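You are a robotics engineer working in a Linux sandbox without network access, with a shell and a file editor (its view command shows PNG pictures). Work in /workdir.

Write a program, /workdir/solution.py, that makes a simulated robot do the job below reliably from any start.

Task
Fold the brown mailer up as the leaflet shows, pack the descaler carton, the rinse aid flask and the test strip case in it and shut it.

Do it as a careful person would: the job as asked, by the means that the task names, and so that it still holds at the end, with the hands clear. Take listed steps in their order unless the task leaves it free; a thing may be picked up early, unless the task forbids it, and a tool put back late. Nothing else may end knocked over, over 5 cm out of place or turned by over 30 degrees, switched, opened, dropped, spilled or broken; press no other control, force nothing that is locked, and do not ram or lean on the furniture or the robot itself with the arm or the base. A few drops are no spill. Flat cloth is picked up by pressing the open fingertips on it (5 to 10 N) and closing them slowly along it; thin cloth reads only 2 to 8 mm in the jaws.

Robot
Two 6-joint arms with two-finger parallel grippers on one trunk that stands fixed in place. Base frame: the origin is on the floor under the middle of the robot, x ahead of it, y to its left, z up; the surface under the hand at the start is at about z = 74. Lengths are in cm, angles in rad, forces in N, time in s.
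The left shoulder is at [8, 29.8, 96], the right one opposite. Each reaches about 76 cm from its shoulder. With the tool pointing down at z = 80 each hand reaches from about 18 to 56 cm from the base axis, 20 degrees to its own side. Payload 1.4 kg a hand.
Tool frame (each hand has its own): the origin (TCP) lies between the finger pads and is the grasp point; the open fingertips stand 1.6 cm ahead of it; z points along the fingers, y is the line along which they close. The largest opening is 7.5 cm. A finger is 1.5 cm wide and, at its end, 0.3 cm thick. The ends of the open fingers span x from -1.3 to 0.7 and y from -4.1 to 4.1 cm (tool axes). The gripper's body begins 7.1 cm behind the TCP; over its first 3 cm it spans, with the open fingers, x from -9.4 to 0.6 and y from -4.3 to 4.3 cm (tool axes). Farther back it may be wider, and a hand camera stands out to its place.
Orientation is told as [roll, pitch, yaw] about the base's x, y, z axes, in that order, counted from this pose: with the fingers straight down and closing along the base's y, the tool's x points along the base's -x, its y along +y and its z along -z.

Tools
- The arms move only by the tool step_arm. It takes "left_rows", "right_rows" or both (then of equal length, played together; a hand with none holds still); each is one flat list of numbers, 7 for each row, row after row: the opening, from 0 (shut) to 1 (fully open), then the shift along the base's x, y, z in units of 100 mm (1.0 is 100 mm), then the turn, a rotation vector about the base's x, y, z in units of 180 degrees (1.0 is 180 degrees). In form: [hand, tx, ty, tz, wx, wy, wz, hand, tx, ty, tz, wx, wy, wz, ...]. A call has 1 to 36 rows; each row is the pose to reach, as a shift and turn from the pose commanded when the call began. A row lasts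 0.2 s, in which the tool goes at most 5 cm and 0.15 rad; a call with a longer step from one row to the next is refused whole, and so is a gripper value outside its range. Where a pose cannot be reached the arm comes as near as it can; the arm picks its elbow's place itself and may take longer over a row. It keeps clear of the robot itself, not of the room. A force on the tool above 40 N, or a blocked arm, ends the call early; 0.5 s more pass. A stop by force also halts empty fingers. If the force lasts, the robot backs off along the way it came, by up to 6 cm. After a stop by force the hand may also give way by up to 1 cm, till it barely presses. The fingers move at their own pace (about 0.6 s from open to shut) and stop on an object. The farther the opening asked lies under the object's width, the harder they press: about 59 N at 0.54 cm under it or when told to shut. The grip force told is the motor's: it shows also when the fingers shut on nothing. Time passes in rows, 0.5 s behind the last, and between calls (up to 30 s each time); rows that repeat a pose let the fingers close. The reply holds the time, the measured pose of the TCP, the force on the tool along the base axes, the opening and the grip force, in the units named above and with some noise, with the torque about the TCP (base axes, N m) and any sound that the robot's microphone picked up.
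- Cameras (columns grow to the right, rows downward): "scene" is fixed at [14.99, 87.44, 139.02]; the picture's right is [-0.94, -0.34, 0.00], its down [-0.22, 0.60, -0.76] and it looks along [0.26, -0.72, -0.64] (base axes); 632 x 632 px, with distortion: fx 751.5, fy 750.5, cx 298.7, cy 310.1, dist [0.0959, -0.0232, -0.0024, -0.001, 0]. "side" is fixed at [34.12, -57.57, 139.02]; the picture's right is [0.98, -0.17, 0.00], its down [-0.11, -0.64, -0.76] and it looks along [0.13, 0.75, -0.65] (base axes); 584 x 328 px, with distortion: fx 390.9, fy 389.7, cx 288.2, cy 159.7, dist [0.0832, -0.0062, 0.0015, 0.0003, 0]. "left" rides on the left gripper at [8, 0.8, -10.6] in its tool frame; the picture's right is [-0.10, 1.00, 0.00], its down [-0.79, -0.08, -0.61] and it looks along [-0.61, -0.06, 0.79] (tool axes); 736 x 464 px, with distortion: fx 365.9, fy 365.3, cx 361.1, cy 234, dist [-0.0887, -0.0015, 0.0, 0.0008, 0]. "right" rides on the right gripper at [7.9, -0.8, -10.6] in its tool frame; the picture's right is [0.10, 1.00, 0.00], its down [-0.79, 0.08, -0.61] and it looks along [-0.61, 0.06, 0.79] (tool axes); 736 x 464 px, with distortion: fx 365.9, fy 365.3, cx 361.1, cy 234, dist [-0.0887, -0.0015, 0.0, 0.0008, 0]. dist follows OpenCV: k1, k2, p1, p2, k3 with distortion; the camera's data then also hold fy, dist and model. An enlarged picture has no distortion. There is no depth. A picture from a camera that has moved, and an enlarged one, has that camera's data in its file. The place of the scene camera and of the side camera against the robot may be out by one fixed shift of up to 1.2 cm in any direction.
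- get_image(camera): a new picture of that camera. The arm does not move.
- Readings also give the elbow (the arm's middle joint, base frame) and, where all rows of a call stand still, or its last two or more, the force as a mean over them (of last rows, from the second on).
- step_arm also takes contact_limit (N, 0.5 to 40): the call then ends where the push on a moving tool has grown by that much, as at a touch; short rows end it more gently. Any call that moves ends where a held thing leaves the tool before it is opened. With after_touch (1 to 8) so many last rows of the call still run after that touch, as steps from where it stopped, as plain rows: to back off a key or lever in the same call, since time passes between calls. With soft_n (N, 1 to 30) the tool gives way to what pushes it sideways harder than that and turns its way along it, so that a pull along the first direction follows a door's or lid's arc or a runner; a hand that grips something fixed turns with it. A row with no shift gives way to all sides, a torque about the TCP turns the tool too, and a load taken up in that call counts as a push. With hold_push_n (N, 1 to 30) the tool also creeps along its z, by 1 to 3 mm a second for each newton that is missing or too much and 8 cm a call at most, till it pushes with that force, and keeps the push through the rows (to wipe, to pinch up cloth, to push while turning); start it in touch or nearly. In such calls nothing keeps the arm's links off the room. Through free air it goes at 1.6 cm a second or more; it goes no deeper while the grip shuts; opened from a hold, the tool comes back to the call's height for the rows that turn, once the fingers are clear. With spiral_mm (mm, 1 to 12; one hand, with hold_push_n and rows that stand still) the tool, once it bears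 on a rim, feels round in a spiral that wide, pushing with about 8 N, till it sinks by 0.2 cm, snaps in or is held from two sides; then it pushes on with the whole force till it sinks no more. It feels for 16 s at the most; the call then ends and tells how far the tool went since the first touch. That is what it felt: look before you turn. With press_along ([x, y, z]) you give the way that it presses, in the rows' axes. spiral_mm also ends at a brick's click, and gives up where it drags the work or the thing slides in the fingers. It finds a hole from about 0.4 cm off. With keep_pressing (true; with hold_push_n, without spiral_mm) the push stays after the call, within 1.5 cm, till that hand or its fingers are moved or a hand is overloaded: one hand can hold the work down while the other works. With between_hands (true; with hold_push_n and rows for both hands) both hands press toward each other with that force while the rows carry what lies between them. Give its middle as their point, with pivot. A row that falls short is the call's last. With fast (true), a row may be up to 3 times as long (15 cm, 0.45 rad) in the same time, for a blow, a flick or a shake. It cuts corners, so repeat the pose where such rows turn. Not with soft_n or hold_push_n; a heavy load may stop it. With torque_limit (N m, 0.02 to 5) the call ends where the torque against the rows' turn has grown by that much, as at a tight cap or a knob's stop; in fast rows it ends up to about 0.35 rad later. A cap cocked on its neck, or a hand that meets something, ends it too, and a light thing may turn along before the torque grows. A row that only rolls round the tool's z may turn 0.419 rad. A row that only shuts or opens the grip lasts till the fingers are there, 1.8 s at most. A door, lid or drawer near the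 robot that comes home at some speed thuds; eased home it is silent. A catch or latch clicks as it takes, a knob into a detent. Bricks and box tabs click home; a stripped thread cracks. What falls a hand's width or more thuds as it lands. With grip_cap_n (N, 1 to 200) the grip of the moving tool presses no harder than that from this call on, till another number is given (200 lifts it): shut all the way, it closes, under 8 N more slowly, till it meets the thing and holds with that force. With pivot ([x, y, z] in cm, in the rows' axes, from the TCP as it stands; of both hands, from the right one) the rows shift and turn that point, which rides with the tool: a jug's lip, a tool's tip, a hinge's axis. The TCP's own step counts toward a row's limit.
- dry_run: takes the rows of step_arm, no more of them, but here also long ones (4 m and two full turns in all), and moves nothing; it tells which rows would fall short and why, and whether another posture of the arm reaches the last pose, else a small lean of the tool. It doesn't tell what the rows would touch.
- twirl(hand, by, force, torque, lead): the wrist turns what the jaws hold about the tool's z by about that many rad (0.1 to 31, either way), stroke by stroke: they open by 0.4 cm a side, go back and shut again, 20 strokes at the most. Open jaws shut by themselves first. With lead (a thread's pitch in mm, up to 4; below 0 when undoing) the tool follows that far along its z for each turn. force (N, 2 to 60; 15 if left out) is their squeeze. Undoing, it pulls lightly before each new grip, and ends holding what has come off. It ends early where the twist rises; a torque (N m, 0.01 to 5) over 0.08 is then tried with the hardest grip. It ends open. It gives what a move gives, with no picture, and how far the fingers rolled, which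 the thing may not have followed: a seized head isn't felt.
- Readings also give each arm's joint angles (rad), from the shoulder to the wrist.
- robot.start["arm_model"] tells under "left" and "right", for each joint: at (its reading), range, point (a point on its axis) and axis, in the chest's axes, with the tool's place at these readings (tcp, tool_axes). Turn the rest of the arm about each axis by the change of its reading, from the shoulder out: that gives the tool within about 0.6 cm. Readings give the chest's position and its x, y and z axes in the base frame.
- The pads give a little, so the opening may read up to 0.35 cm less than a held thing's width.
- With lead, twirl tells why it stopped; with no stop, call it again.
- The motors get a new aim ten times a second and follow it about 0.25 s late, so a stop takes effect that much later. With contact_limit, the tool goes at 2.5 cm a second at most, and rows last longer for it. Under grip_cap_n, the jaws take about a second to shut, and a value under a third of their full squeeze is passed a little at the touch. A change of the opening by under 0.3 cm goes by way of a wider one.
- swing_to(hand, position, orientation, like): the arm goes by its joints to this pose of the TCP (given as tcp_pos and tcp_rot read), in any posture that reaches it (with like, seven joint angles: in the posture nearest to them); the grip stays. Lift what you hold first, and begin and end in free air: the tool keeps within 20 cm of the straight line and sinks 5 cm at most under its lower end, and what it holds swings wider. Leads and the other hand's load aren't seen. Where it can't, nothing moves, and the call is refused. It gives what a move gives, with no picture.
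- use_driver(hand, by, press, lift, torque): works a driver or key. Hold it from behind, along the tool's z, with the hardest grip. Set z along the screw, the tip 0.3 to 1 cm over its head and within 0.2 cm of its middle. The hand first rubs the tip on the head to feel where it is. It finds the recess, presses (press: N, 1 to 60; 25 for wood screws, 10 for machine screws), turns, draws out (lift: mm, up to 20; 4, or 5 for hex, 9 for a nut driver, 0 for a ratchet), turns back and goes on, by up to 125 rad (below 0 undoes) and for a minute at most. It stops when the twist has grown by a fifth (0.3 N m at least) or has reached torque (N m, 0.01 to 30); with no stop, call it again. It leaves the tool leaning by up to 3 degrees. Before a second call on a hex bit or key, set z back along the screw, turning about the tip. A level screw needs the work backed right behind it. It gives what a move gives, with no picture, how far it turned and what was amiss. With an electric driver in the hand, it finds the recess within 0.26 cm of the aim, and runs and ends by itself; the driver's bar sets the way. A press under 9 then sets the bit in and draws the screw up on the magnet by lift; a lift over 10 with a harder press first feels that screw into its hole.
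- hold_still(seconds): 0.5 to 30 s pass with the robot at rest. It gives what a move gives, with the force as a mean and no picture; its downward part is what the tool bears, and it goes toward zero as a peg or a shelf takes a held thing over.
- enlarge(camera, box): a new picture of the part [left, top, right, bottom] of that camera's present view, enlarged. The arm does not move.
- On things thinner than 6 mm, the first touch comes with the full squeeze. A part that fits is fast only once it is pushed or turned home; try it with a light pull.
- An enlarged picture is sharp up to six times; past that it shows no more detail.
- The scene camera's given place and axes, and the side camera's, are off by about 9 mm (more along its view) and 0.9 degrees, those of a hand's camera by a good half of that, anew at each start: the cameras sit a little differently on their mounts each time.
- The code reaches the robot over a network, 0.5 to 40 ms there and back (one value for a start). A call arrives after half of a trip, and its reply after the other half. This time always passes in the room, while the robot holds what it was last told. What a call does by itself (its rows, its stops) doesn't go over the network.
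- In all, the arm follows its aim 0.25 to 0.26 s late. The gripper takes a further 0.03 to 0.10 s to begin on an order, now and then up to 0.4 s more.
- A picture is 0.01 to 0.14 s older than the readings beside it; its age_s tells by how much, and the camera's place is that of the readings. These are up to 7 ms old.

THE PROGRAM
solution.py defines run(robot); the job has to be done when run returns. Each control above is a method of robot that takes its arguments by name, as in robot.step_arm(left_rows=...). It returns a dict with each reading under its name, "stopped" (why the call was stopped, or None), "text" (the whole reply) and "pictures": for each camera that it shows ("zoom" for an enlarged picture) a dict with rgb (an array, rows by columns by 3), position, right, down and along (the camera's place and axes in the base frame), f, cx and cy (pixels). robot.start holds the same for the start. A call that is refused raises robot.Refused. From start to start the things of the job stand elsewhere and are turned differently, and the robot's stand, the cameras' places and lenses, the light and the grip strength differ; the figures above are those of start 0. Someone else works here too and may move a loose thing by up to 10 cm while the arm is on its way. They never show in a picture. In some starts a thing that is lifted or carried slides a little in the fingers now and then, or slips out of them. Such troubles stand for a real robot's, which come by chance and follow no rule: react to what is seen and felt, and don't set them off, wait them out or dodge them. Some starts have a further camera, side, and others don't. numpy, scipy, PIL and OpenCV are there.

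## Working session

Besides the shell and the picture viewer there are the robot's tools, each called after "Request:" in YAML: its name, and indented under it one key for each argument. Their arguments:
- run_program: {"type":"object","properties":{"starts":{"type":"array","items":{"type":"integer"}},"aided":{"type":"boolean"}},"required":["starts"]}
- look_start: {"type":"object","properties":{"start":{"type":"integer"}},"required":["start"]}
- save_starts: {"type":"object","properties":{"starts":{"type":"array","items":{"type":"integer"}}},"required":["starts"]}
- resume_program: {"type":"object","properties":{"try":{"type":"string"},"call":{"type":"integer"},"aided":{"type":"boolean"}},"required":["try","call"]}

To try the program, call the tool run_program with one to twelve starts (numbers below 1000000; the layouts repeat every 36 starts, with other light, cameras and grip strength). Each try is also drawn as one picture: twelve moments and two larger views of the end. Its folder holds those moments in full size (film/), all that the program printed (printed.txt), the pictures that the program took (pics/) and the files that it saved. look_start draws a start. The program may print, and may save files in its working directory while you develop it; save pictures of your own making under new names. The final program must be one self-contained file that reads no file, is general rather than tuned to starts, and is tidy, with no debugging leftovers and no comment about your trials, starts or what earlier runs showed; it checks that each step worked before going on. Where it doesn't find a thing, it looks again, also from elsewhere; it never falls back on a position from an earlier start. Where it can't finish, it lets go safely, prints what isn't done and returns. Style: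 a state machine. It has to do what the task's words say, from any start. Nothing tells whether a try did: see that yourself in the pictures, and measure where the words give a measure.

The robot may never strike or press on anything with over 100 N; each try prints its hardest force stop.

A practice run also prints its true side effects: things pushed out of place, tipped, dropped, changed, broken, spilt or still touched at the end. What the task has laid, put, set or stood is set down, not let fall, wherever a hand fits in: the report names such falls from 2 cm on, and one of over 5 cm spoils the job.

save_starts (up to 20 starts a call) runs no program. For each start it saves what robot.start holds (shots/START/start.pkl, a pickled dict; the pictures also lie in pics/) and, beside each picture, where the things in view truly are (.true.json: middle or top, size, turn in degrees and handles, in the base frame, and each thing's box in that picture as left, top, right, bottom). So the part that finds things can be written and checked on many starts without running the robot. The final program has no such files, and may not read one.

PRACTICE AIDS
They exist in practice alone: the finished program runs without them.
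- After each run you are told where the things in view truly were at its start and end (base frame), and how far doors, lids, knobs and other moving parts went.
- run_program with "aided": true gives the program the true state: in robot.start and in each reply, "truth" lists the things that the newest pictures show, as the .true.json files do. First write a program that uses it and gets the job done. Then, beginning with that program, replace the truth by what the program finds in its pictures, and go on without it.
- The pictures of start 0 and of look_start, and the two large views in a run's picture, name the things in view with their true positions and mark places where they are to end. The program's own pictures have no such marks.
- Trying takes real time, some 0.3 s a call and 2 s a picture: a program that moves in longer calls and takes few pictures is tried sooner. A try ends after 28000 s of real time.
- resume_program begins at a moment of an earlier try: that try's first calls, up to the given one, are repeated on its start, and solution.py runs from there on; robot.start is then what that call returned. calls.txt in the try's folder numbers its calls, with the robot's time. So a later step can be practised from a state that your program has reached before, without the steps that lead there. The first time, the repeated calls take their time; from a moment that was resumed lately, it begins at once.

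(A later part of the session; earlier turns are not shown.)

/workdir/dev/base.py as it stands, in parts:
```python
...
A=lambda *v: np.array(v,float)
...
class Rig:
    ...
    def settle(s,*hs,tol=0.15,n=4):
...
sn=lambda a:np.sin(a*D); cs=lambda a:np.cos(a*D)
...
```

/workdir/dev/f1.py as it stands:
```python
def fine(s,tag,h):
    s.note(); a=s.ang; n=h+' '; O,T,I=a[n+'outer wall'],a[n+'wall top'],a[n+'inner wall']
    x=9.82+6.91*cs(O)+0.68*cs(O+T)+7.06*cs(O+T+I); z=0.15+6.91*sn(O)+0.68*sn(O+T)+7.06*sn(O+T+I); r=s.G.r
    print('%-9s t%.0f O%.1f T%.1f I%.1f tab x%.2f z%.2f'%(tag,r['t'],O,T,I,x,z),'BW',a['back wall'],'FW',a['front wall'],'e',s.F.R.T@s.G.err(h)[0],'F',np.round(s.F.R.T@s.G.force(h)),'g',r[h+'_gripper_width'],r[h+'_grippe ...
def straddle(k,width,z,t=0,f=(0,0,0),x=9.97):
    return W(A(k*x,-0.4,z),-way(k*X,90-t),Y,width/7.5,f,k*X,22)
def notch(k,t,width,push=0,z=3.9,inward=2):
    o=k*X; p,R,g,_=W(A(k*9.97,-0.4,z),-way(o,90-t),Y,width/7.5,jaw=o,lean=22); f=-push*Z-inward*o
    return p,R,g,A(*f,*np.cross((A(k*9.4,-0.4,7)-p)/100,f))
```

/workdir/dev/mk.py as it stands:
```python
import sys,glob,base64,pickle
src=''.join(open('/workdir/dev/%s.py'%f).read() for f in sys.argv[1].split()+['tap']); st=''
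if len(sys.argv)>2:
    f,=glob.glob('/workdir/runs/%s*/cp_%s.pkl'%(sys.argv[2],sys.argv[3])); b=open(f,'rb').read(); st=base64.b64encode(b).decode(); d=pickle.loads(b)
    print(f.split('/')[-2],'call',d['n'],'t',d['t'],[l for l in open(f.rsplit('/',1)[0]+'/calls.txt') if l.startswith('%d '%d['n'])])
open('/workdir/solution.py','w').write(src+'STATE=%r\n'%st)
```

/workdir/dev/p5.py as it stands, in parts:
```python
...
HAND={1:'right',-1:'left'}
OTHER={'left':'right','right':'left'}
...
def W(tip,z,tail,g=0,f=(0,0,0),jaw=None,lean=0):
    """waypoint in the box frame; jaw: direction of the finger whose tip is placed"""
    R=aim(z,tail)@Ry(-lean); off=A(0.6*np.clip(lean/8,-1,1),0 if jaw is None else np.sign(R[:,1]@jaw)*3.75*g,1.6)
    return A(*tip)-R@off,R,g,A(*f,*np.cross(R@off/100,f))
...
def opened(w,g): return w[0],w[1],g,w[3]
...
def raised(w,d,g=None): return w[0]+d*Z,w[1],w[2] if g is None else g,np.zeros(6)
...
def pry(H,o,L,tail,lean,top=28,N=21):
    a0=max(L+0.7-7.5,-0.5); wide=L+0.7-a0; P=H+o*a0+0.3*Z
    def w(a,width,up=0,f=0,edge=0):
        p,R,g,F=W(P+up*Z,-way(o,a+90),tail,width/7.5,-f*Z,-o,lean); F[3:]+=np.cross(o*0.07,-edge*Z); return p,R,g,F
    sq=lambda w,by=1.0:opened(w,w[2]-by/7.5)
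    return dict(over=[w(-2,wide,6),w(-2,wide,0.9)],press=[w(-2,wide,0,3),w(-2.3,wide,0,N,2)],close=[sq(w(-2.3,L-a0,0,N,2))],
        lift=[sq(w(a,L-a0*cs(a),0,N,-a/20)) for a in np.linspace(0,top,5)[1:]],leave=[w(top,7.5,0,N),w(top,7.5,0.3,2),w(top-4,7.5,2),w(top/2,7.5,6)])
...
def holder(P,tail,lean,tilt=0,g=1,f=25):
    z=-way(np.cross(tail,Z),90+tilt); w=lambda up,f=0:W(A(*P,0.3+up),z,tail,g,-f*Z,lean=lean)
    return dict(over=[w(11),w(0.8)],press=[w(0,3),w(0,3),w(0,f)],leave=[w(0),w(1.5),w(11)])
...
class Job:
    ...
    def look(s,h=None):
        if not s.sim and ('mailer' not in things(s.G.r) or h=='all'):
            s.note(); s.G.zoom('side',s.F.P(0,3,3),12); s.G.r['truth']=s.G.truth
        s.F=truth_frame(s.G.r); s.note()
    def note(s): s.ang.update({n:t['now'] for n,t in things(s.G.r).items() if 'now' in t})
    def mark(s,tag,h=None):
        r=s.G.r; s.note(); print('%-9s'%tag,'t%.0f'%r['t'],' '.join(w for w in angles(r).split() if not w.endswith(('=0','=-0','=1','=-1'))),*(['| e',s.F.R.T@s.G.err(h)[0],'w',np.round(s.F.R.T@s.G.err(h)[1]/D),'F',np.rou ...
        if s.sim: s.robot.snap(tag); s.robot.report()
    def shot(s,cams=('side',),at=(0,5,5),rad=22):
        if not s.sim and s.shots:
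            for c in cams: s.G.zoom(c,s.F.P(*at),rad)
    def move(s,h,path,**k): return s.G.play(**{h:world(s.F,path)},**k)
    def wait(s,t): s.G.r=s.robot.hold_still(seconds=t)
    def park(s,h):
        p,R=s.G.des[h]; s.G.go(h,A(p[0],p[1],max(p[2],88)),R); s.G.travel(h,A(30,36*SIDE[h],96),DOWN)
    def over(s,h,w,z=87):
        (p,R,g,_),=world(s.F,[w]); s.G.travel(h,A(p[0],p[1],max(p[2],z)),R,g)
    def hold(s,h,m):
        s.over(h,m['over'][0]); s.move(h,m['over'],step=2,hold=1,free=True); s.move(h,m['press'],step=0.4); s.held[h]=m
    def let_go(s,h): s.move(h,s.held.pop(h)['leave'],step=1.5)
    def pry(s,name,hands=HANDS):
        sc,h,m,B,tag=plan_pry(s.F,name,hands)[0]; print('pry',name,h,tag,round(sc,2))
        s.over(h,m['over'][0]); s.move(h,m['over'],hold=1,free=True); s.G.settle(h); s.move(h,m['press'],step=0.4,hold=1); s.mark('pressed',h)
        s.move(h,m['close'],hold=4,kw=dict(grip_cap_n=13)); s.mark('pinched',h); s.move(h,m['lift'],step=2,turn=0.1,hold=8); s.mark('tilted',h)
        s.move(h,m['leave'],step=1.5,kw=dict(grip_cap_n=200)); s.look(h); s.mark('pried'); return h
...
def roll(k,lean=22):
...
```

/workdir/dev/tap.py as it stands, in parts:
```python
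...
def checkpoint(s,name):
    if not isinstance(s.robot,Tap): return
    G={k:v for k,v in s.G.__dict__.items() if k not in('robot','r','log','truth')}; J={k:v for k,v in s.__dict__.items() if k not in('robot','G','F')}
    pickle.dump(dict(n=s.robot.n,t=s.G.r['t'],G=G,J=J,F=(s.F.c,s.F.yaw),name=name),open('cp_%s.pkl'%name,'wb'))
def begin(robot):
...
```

Request:
resume_program:
  try: "040_start20"
  call: 254
  aided: true

```text
start 20: the program ran to its end; ended at 549 s after 27 calls; force stops 0; side effects: none; picture: runs/041_start20/film.png
truly, at the start (base frame, cm): brown mailer middle [41.6, -2.1, 74.1], turned -83.0 degrees; descaler carton middle [42.7, -38.3, 74.9], turned -108.0 degrees; brown mailer inside top [42.0, -2.0, 74.3], turned -83.0 degrees; rinse aid flask middle [62.6, 20.5, 75.0], turned 138.0 degrees; test strip case middle [63.7, -33.5, 74.8], turned 97.0 degrees; brown mailer right front ear middle [34.5, -15.0, 74.1], turned to -0.0 degrees (shut 90.0, open 0.0); brown mailer front wall middle [32.9, -3.2, 74.1], turned to -0.0 degrees (shut 90.0, open 0.0); brown mailer right outer wall middle [43.3, -15.3, 74.1], turned to -0.0 degrees (shut 90.0, open 0.0); brown mailer right wall top middle [43.7, -19.0, 74.1], turned to 0.0 degrees (shut 90.0, open 0.0); brown mailer right inner wall middle [44.2, -22.7, 74.1], turned to 0.0 degrees (shut 90.0, open 0.0); brown mailer right back ear middle [51.7, -12.8, 74.1], turned to 0.0 degrees (shut 90.0, open 0.0); brown mailer left inner wall middle [39.1, 18.6, 74.1], turned to 0.0 degrees (shut 90.0, open 0.0); cream pot middle [63.3, 61.0, 77.1], turned 90.0 degrees; brown mailer left front ear middle [31.5, 8.6, 74.1], turned to -0.0 degrees (shut 90.0,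 open 0.0); brown mailer back wall middle [50.4, -1.0, 74.1], turned to -0.0 degrees (shut 90.0, open 0.0); brown mailer left wall top middle [39.5, 14.9, 74.1], turned to 0.0 degrees (shut 90.0, open 0.0)
truly, at the end (base frame, cm): brown mailer middle [40.8, -0.5, 74.1], turned -95.0 degrees; descaler carton middle [42.7, -38.3, 74.9], turned -108.0 degrees; rinse aid flask middle [62.6, 20.5, 75.0], turned 138.0 degrees; test strip case middle [63.7, -33.5, 74.8], turned 97.0 degrees; brown mailer left back ear middle [45.6, 8.7, 78.0], turned to 88.1 degrees (shut 90.0, open 0.0); brown mailer left lid wing middle [54.3, 6.6, 82.3], turned to 100.5 degrees (shut 90.0, open 0.0); brown mailer left wall top middle [42.4, 16.6, 74.2], turned to 1.0 degrees (shut 90.0, open 0.0); brown mailer left inner wall middle [42.7, 20.3, 74.3], turned to 1.0 degrees (shut 90.0, open 0.0); brown mailer left front ear middle [38.3, 9.6, 77.7], turned to 83.0 degrees (shut 90.0, open 0.0); brown mailer left outer wall middle [42.0, 12.8, 74.2], turned to 0.3 degrees (shut 90.0, open 0.0); brown mailer back wall middle [47.1, -1.0, 77.5], turned to 74.7 degrees (shut 90.0, open 0.0); brown mailer lid middle [53.1, -1.6, 79.9], turned to -85.2 degrees (shut 90.0, open 0.0); brown mailer front wall middle [35.0, 0.1, 77.6], turned to 83.4 degrees (shut 90.0, open 0.0); brown mailer tuck flap middle [61.3, -2.4, 78.3], turned to 0.2 degrees (shut 90.0, open 0.0); brown mailer right wall top middle [39.5, -14.6, 79.9], turned to 27.7 degrees (shut 90.0, open 0.0); brown mailer right lid wing middle [52.8, -10.2, 82.4], turned to 91.9 degrees (shut 90.0, open 0.0)
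truly, parts that move: brown mailer right front ear turns from 90 (shut) to 0 (open) degrees: -0 at the start, -0 to 90.5 on the way, 90.3 at the end; brown mailer front wall turns from 90 (shut) to 0 (open) degrees: -0 at the start, -0 to 83.7 on the way, 83.4 at the end; brown mailer right outer wall turns from 90 (shut) to 0 (open) degrees: -0 at the start, -0 to 90.4 on the way, 51.3 at the end; brown mailer right wall top turns from 90 (shut) to 0 (open) degrees: 0 at the start, -0.7 to 55.3 on the way, 27.7 at the end; brown mailer right inner wall turns from 90 (shut) to 0 (open) degrees: 0 at the start, 0 to 128.5 on the way, 74 at the end; brown mailer right back ear turns from 90 (shut) to 0 (open) degrees: 0 at the start, 0 to 90 on the way, 84.6 at the end; brown mailer left inner wall turns from 90 (shut) to 0 (open) degrees: 0 at the start, 0 to 1 on the way, 1 at the end; brown mailer left front ear turns from 90 (shut) to 0 (open) degrees: -0 at the start, -0 to 90.5 on the way, 83 at the end
g left the tool; the commanded pose is now the measured one
home      t503 O85.3 T10.1 I96.3 tab x3.41 z6.28 BW 77.3 FW 83.7 e [0. 0. 0.] F [-0. -0.  1.] g 4.48 1.2
down      t505 O90.4 T22.4 I128.5 tab x6.12 z1.49 BW 77.3 FW 83.6 e [-0.18  0.06 -0.23] F [ 3. -3.  6.] g 2.27 4.3
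closed    t506 O90.4 T36.8 I126.2 tab x7.34 z0.84 BW 77.4 FW 83.6 e [ 0.54 -0.04 -0.45] F [ 2. -3.  4.] g 1.62 17.3
tilted    t508 O89.9 T25.1 I125.2 tab x6.04 z1.55 BW 77.4 FW 83.6 e [-0.23  0.19  1.06] F [-3. -1. 17.] g 2.72 23.1
press     t510 O89.6 T28.3 I120.8 tab x5.88 z1.63 BW 77.5 FW 83.6 e [-0.39  0.63  1.55] F [-2. -0. 22.] g 2.94 13.2
swing 32  t511 O90.0 T32.3 I122.5 tab x6.45 z1.25 BW 77.5 FW 83.6 e [-0.31  0.57  1.33] F [-5.  3. 11.] g 2.8 8.3
swing 26  t512 O90.3 T37.9 I123.5 tab x7.15 z0.89 BW 77.6 FW 83.6 e [-0.85  1.28  1.77] F [-5.  4. 11.] g 2.41 9.0
held      t521 O90.0 T42.3 I120.4 tab x7.26 z0.82 BW 77.8 FW 83.6 e [-1.05  1.47  1.88] F [-3.  3. 10.] g 2.36 8.1
upright   t523 O90.1 T38.9 I121.2 tab x6.99 z0.95 BW 78.0 FW 83.5 e [-0.55  0.54  0.63] F [ 3. -2.  1.] g 2.72 0.9
  !! 524.1 stopped in row 2 (right hand): the held thing left the tool; the commanded pose is now the measured one
1.35      t524 O90.3 T48.0 I121.7 tab x8.05 z0.56 BW 78.1 FW 83.5 e [0. 0. 0.] F [-0. -1.  0.] g 1.72 3.4
cap12     t525 O90.3 T51.5 I122.8 tab x8.59 z0.45 BW 78.3 FW 83.6 e [-0.36  0.46  0.33] F [-1.  3.  4.] g 1.3 7.8
slid      t527 O90.4 T55.3 I122.4 tab x8.98 z0.39 BW 78.6 FW 83.6 e [-0.48  0.75  1.  ] F [ 1.  1. 11.] g 1.16 8.4
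ramp      t532 O90.3 T50.7 I119.8 tab x8.13 z0.52 BW 79.1 FW 83.6 e [-0.27  0.48  0.96] F [ 0. -0. -1.] g 1.94 1.2
left      t533 O86.7 T34.1 I97.5 tab x4.33 z3.26 BW 78.0 FW 83.5 e [ 0.07 -0.11 -0.11] F [ 1. -0. -2.] g 2.62 1.8
pressed   t539 O90.4 T40.9 I124.8 tab x7.63 z0.72 BW 77.9 FW 83.5 e [-0.2   0.51  0.67] F [-0.  0. 21.] g 0.78 43.5
left      t541 O90.4 T31.4 I126.7 tab x6.83 z1.07 BW 78.0 FW 83.5 e [ 0.32 -0.07  0.51] F [-1.  1. -6.] g 0.79 41.9
  !! 543.4 left hand out of reach, approached as far as the arm can: row 9 (row 9: the arm would meet the other arm; short by 1.9 cm and 0.017 rad)
  !! 544.1 left hand out of reach, approached as far as the arm can: row 1 (row 1: the arm would meet the other arm; short by 3.3 cm and 0.035 rad)
  !! 546.2 stopped in row 8 (right hand): the held thing left the tool; the commanded pose is now the measured one
side      t549 [40.8, -0.5, 74.1] y-95.0 t0 BW=75 FW=83 LBE=88 LFE=83 LLW=100 L=-85 RWT=28
```

```bash
cd /workdir
cat > dev/e24.py <<'E'
def side2(s,k):
    h=HAND[k]; m=roll(k); s.over(h,m['over'][0],88); s.move(h,m['over'],hold=1,free=True); s.G.settle(h); s.move(h,m['meet'],step=0.5,hold=1); s.mark('met',h)
    s.move(h,m['lift'],step=1); fine(s,'lift',h)
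    for w in m['curl']: s.move(h,[w],step=1); fine(s,'curl',h)
    checkpoint(s,'curl%d'%k)
    s.move(h,m['home'],step=1); fine(s,'home',h)
    s.move(h,[notch(k,38,3.0,0,5.0)],step=1); fine(s,'notch',h)
    s.move(h,[opened(notch(k,38,2.6,6,4.6),0)],kw=dict(grip_cap_n=14),hold=2); fine(s,'closing',h)
    for F in (14,22): s.move(h,[opened(notch(k,38,2.6,F,4.4),0)],step=1,hold=1); fine(s,'press %d'%F,h)
    for t in (32,26):
        wd=3.1*sn(t)+0.98*cs(t); s.move(h,[opened(notch(k,t,wd,24,4.1,inward=1),0)],step=1); fine(s,'swing %d'%t,h)
    s.wait(8); fine(s,'held',h); checkpoint(s,'pressed%d'%k)
    s.move(h,[straddle(k,2.7,3.6,5),straddle(k,2.7,3.2)],kw=dict(grip_cap_n=200)); fine(s,'upright',h); checkpoint(s,'upright%d'%k)
    s.move(h,[straddle(k,2.0,3.1),straddle(k,1.35,3.0)]); fine(s,'1.35',h)
    s.move(h,[opened(straddle(k,1.0,2.8,f=(0,0,-8)),0)],hold=2,kw=dict(grip_cap_n=14)); fine(s,'cap14',h)
    s.move(h,[opened(straddle(k,1.0,1.8,f=(0,0,-14)),0)],step=0.3); fine(s,'slid',h)
    s.move(h,[opened(straddle(k,1.0,1.8),wd/7.5) for wd in (0.45,0.6,0.7,0.8,0.87,0.94,1.0,1.07,1.15,1.3,1.6)],kw=dict(grip_cap_n=200)); fine(s,'ramp',h)
    s.move(h,[straddle(k,2.6,1.8,x=10.7),raised(straddle(k,2.6,1.8,x=10.7),7)]); fine(s,'left',h); checkpoint(s,'caught%d'%k)
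    w=lambda z,f=0:W(A(k*9.25,-0.4,z),-Z,Y,0.05,-f*Z,lean=22)
    s.move(h,[w(8.6),w(8)],hold=1,free=True); s.G.settle(h); s.move(h,[w(7.4,3),w(7.3,20)],step=0.4,hold=2); fine(s,'pressed',h)
    s.move(h,[w(7.3),w(12)],hold=1); fine(s,'left',h)
def work(s):
    s.note(); s.park('right'); s.look('all'); s.mark('parked')
    for w in s.held.pop('left')['leave']: s.move('left',[w],step=1.5); s.mark('leave','left')
    s.park('left'); s.look('all'); s.mark('free'); checkpoint(s,'free')
    k=-1; h='left'; s.pry(h+' inner wall',(h,)); s.park(h); s.hold(OTHER[h],holder((-4*k,-1),Y,22,tilt=8*k,g=0)); s.look(); checkpoint(s,'h%d'%k)
    side2(s,k); s.park(h); s.let_go('right'); s.park('right'); s.look('all'); s.mark('side'); checkpoint(s,'side2'); s.shot(at=(0,3,4),rad=18)
def run(robot): work(begin(robot))
E
sim/run dev/mk.py "base p5 f1 e24" 039 side1
```

```text
039_start20 call 302 t 584.8 ['302 584.8 s enlarge\n']
```

Request:
resume_program:
  try: "039_start20"
  call: 302
  aided: true

```text
start 20: the program ran to its end; ended at 689 s after 69 calls; force stops 2, the hardest at 40 N; side effects: none; picture: runs/042_start20/film.png
truly, at the start (base frame, cm): brown mailer middle [41.6, -2.1, 74.1], turned -83.0 degrees; descaler carton middle [42.7, -38.3, 74.9], turned -108.0 degrees; brown mailer inside top [42.0, -2.0, 74.3], turned -83.0 degrees; rinse aid flask middle [62.6, 20.5, 75.0], turned 138.0 degrees; test strip case middle [63.7, -33.5, 74.8], turned 97.0 degrees; brown mailer right front ear middle [34.5, -15.0, 74.1], turned to -0.0 degrees (shut 90.0, open 0.0); brown mailer front wall middle [32.9, -3.2, 74.1], turned to -0.0 degrees (shut 90.0, open 0.0); brown mailer right outer wall middle [43.3, -15.3, 74.1], turned to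 -0.0 degrees (shut 90.0, open 0.0); brown mailer right wall top middle [43.7, -19.0, 74.1], turned to 0.0 degrees (shut 90.0, open 0.0); brown mailer right inner wall middle [44.2, -22.7, 74.1], turned to 0.0 degrees (shut 90.0, open 0.0); brown mailer right back ear middle [51.7, -12.8, 74.1], turned to 0.0 degrees (shut 90.0, open 0.0); brown mailer left inner wall middle [39.1, 18.6, 74.1], turned to 0.0 degrees (shut 90.0, open 0.0); cream pot middle [63.3, 61.0, 77.1], turned 90.0 degrees; brown mailer left front ear middle [31.5, 8.6, 74.1], turned to -0.0 degrees (shut 90.0, open 0.0); brown mailer back wall middle [50.4, -1.0, 74.1], turned to -0.0 degrees (shut 90.0, open 0.0); brown mailer left wall top middle [39.5, 14.9, 74.1], turned to 0.0 degrees (shut 90.0, open 0.0)
truly, at the end (base frame, cm): brown mailer middle [45.0, -2.5, 74.2], turned -74.0 degrees; descaler carton middle [42.7, -38.3, 74.9], turned -108.0 degrees; brown mailer inside top [45.3, -2.4, 74.3], turned -74.0 degrees; rinse aid flask middle [62.6, 20.5, 75.0], turned 138.0 degrees; test strip case middle [63.7, -33.5, 74.8], turned 97.0 degrees; brown mailer right wall top middle [47.6, -11.6, 81.1], turned to 90.1 degrees (shut 90.0, open 0.0); brown mailer left inner wall middle [39.2, 17.5, 74.2], turned to 0.1 degrees (shut 90.0, open 0.0); brown mailer right front ear middle [44.5, -12.5, 77.6], turned to 89.5 degrees (shut 90.0, open 0.0); brown mailer right outer wall middle [47.7, -11.9, 77.6], turned to 89.6 degrees (shut 90.0, open 0.0); brown mailer right inner wall middle [47.5, -11.3, 77.7], turned to 89.3 degrees (shut 90.0, open 0.0); brown mailer left wall top middle [40.2, 14.0, 74.2], turned to 0.3 degrees (shut 90.0, open 0.0); brown mailer right back ear middle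 [50.4, -10.8, 77.4], turned to 89.5 degrees (shut 90.0, open 0.0); brown mailer right lid wing middle [57.3, -8.2, 84.1], turned to 84.5 degrees (shut 90.0, open 0.0); brown mailer left outer wall middle [41.3, 10.3, 74.1], turned to -0.0 degrees (shut 90.0, open 0.0); brown mailer front wall middle [39.5, -4.0, 77.6], turned to 86.0 degrees (shut 90.0, open 0.0); brown mailer left front ear middle [39.2, 5.8, 77.6], turned to 88.3 degrees (shut 90.0, open 0.0)
truly, parts that move: brown mailer right front ear turns from 90 (shut) to 0 (open) degrees: -0 at the start, -0 to 90 on the way, 89.5 at the end; brown mailer front wall turns from 90 (shut) to 0 (open) degrees: -0 at the start, -0 to 91.1 on the way, 86 at the end; brown mailer right outer wall turns from 90 (shut) to 0 (open) degrees: -0 at the start, -0 to 90.4 on the way, 89.6 at the end; brown mailer right wall top turns from 90 (shut) to 0 (open) degrees: 0 at the start, 0 to 91.5 on the way, 90.1 at the end; brown mailer right inner wall turns from 90 (shut) to 0 (open) degrees: 0 at the start, 0 to 100 on the way, 89.3 at the end; brown mailer right back ear turns from 90 (shut) to 0 (open) degrees: 0 at the start, 0 to 90 on the way, 89.5 at the end; brown mailer left inner wall turns from 90 (shut) to 0 (open) degrees: 0 at the start, 0 to 0.5 on the way, 0.1 at the end; brown mailer left front ear turns from 90 (shut) to 0 (open) degrees: -0 at the start, -0 to 91.5 on the way, 88.3 at the end
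ab x24.47 z0.17 BW 90.7 FW 84.3 e [-0.86 -2.75 -2.2 ] F [-1.  0.  2.] g 7.44 0.0
curl      t644 O0.1 T-0.3 I0.3 tab x24.47 z0.17 BW 90.7 FW 84.3 e [-0.67 -2.92 -1.87] F [-2. -3.  1.] g 7.44 0.1
home      t645 O0.1 T-0.3 I0.3 tab x24.47 z0.17 BW 90.7 FW 84.3 e [-0.36 -3.4  -1.79] F [-1. -0. -2.] g 4.46 0.4
notch     t646 O0.1 T-0.3 I0.3 tab x24.47 z0.17 BW 90.7 FW 84.3 e [-1.83 -2.77 -2.56] F [0. 1. 0.] g 3.02 0.1
closing   t647 O0.1 T-0.3 I0.3 tab x24.47 z0.17 BW 90.7 FW 84.3 e [-0.82 -1.16 -1.03] F [ 1. -1.  2.] g 0.84 0.0
press 14  t648 O0.1 T-0.3 I0.3 tab x24.47 z0.17 BW 91.1 FW 84.2 e [ 0.09 -0.1   0.19] F [0. 1. 5.] g 0.04 0.1
press 22  t649 O0.1 T-0.3 I0.3 tab x24.47 z0.17 BW 91.1 FW 84.4 e [0.7  0.35 0.61] F [ 1.  3. 10.] g 0.09 0.1
  !! 650.5 stopped in row 2 (left hand): the force on the tool passed its limit at 40 N (the readings are from after the stop); the commanded pose is now the measured one
swing 32  t650 O-0.0 T1.2 I0.2 tab x24.47 z0.34 BW 91.1 FW 85.1 e [0. 0. 0.] F [-1.  0.  2.] g 0.1 0.0
swing 26  t653 O-0.0 T1.2 I0.2 tab x24.47 z0.34 BW 91.1 FW 85.1 e [5.44 3.85 4.21] F [-2.  1.  9.] g 0.07 0.1
held      t661 O-0.0 T1.2 I0.2 tab x24.47 z0.34 BW 91.1 FW 85.1 e [5.38 3.84 4.18] F [-2.  1.  9.] g 0.09 0.2
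upright   t663 O-0.0 T1.0 I0.2 tab x24.47 z0.31 BW 89.8 FW 85.1 e [ 0.9  -1.   -0.03] F [-1. -1.  1.] g 2.67 0.1
1.35      t664 O0.0 T1.0 I0.2 tab x24.47 z0.31 BW 89.8 FW 85.1 e [ 0.92 -0.61  0.18] F [ 3.  2. -1.] g 1.32 0.0
cap14     t666 O0.1 T1.0 I0.2 tab x24.47 z0.34 BW 89.5 FW 84.8 e [ 0.55 -0.39  0.22] F [4. 2. 7.] g 0.27 17.1
slid      t668 O0.1 T1.0 I0.2 tab x24.47 z0.34 BW 91.1 FW 88.7 e [ 0.12 -0.33 -0.02] F [ 1. -1. 19.] g 0.31 15.9
  !! 669.0 stopped in row 4 (left hand): the force on the tool passed its limit at 40 N (the readings are from after the stop); the commanded pose is now the measured one
ramp      t669 O0.0 T1.0 I0.2 tab x24.47 z0.31 BW 91.1 FW 89.1 e [0. 0. 0.] F [-0. -0.  1.] g 1.02 0.1
left      t670 O0.0 T1.0 I0.2 tab x24.47 z0.31 BW 91.1 FW 89.1 e [ 1.31 -0.9  -0.38] F [-0. -1. -2.] g 2.6 0.0
pressed   t677 O0.0 T0.7 I0.2 tab x24.47 z0.27 BW 90.9 FW 91.1 e [1.75 3.13 5.1 ] F [1. 1. 4.] g 0.41 2.7
  !! 678.1 stopped in row 3 (left hand): the held thing left the tool; the commanded pose is now the measured one
left      t678 O-0.1 T0.7 I0.2 tab x24.47 z0.24 BW 90.9 FW 91.1 e [0. 0. 0.] F [ 0. -0. -0.] g 0.41 0.8
side      t688 [45.0, -2.5, 74.2] y-74.0 t0 FW=86 LFE=88 RBE=90 RFE=90 RIW=89 RLW=84 ROW=90 RWT=90
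```

```bash
cd /workdir; cut -c1-200 runs/042_start20/printed.txt | head -32
```

```text
resumed side1 584.8 584.8
parked    t590 [38.7, -0.6, 74.2] y-86.0 t0 BW=91 FW=84 LBE=85 LFE=90 LLW=101 L=-85 RIW=89 RWT=90
leave     t591 [42.2, -2.6, 76.6] y-82.0 t5 BW=91 FW=84 LBE=85 LFE=90 LLW=101 L=-85 RIW=89 RWT=90 | e [-1.56 -2.53 -2.21] w [-6.  3.  1.] F [-2. -1. -1.] g 0.21 55.1
leave     t593 [43.1, -2.4, 76.8] y-82.0 t29 BW=91 FW=84 LBE=85 LFE=90 LLW=101 L=-83 RIW=89 RWT=90 | e [-2.02 -2.82 -3.01] w [-7.  4.  0.] F [-2. -3. -0.] g 2.2 0.1
leave     t593 [43.1, -2.4, 76.8] y-82.0 t29 BW=91 FW=84 LBE=85 LFE=90 LLW=101 L=-83 RIW=89 RWT=90 | e [-2.02 -2.82 -3.01] w [-7.  4.  0.] F [-1. -4.  1.] g 2.2 0.0
leave     t595 [43.1, -2.4, 76.8] y-82.0 t29 BW=91 FW=84 LBE=85 LFE=90 LLW=101 L=-83 RFE=90 RWT=90 | e [-2.37 -3.5  -3.36] w [-8.  5.  0.] F [-0. -0. -2.] g 2.2 0.2
free      t598 [43.1, -2.4, 76.8] y-82.0 t29 FW=84 LBE=85 LFE=90 RBE=90 RFE=90 RIW=89 ROW=90 RWT=90
pry left inner wall left (0, -1, 0, 30) 1.0
pressed   t608 [42.2, -2.5, 74.2] y-82.0 t0 BW=91 FW=84 LBE=85 LFE=90 LLW=101 L=-82 RIW=89 | e [ 0.63 -0.6  -0.07] w [-4. -2. -2.] F [ 1. -0.  7.] g 7.5 0.0
pinched   t610 [42.2, -2.4, 74.2] y-82.0 t0 BW=91 FW=84 LBE=85 LFE=90 LLW=101 L=-82 RIW=89 | e [ 0.64 -0.54 -0.04] w [-3. -2. -2.] F [-0. -3.  8.] g 5.99 1.2
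tilted    t613 [42.6, -3.1, 74.2] y-83.0 t0 BW=91 FW=84 LBE=85 LFE=90 LLW=111 L=-87 RIW=89 | e [-0.53 -1.5   0.07] w [-5.  1.  1.] F [-5. -5.  9.] g 5.81 0.2
pried     t616 [42.7, -3.4, 74.2] y-84.0 t0 BW=91 FW=84 LBE=85 LFE=90 LLW=102 L=-86 RLW=92
met       t635 [42.7, -3.4, 74.1] y-84.0 t0 BW=91 FW=84 LBE=85 RBE=90 RFE=90 RIW=89 ROW=90 RWT=90 | e [-2.   -3.36 -3.45] w [-6.  6. -5.] F [-0.  2. -1.] g 0.0 42.1
lift      t638 O0.1 T-0.3 I0.3 tab x24.47 z0.17 BW 90.7 FW 84.3 e [-1.78 -3.48 -3.41] F [-0. -2. -1.] g 0.0 42.5
curl      t640 O0.1 T-0.3 I0.3 tab x24.47 z0.17 BW 90.7 FW 84.3 e [-1.84 -3.62 -3.7 ] F [-1. -2. -2.] g 0.0 42.2
curl      t641 O0.1 T-0.3 I0.3 tab x24.47 z0.17 BW 90.7 FW 84.3 e [-2.04 -3.69 -3.31] F [-2. -3.  0.] g 0.0 42.0
curl      t642 O0.1 T-0.3 I0.3 tab x24.47 z0.17 BW 90.7 FW 84.3 e [-1.39 -2.9  -2.72] F [-0.  0.  2.] g 3.04 0.1
curl      t643 O0.1 T-0.3 I0.3 tab x24.47 z0.17 BW 90.7 FW 84.3 e [-0.86 -2.75 -2.2 ] F [-1.  0.  2.] g 7.44 0.0
curl      t644 O0.1 T-0.3 I0.3 tab x24.47 z0.17 BW 90.7 FW 84.3 e [-0.67 -2.92 -1.87] F [-2. -3.  1.] g 7.44 0.1
home      t645 O0.1 T-0.3 I0.3 tab x24.47 z0.17 BW 90.7 FW 84.3 e [-0.36 -3.4  -1.79] F [-1. -0. -2.] g 4.46 0.4
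notch     t646 O0.1 T-0.3 I0.3 tab x24.47 z0.17 BW 90.7 FW 84.3 e [-1.83 -2.77 -2.56] F [0. 1. 0.] g 3.02 0.1
closing   t647 O0.1 T-0.3 I0.3 tab x24.47 z0.17 BW 90.7 FW 84.3 e [-0.82 -1.16 -1.03] F [ 1. -1.  2.] g 0.84 0.0
press 14  t648 O0.1 T-0.3 I0.3 tab x24.47 z0.17 BW 91.1 FW 84.2 e [ 0.09 -0.1   0.19] F [0. 1. 5.] g 0.04 0.1
press 22  t649 O0.1 T-0.3 I0.3 tab x24.47 z0.17 BW 91.1 FW 84.4 e [0.7  0.35 0.61] F [ 1.  3. 10.] g 0.09 0.1
  !! 650.5 stopped in row 2 (left hand): the force on the tool passed its limit at 40 N (the readings are from after the stop); the commanded pose is now the measured one
swing 32  t650 O-0.0 T1.2 I0.2 tab x24.47 z0.34 BW 91.1 FW 85.1 e [0. 0. 0.] F [-1.  0.  2.] g 0.1 0.0
swing 26  t653 O-0.0 T1.2 I0.2 tab x24.47 z0.34 BW 91.1 FW 85.1 e [5.44 3.85 4.21] F [-2.  1.  9.] g 0.07 0.1
held      t661 O-0.0 T1.2 I0.2 tab x24.47 z0.34 BW 91.1 FW 85.1 e [5.38 3.84 4.18] F [-2.  1.  9.] g 0.09 0.2
upright   t663 O-0.0 T1.0 I0.2 tab x24.47 z0.31 BW 89.8 FW 85.1 e [ 0.9  -1.   -0.03] F [-1. -1.  1.] g 2.67 0.1
1.35      t664 O0.0 T1.0 I0.2 tab x24.47 z0.31 BW 89.8 FW 85.1 e [ 0.92 -0.61  0.18] F [ 3.  2. -1.] g 1.32 0.0
cap14     t666 O0.1 T1.0 I0.2 tab x24.47 z0.34 BW 89.5 FW 84.8 e [ 0.55 -0.39  0.22] F [4. 2. 7.] g 0.27 17.1
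slid      t668 O0.1 T1.0 I0.2 tab x24.47 z0.34 BW 91.1 FW 88.7 e [ 0.12 -0.33 -0.02] F [ 1. -1. 19.] g 0.31 15.9
```

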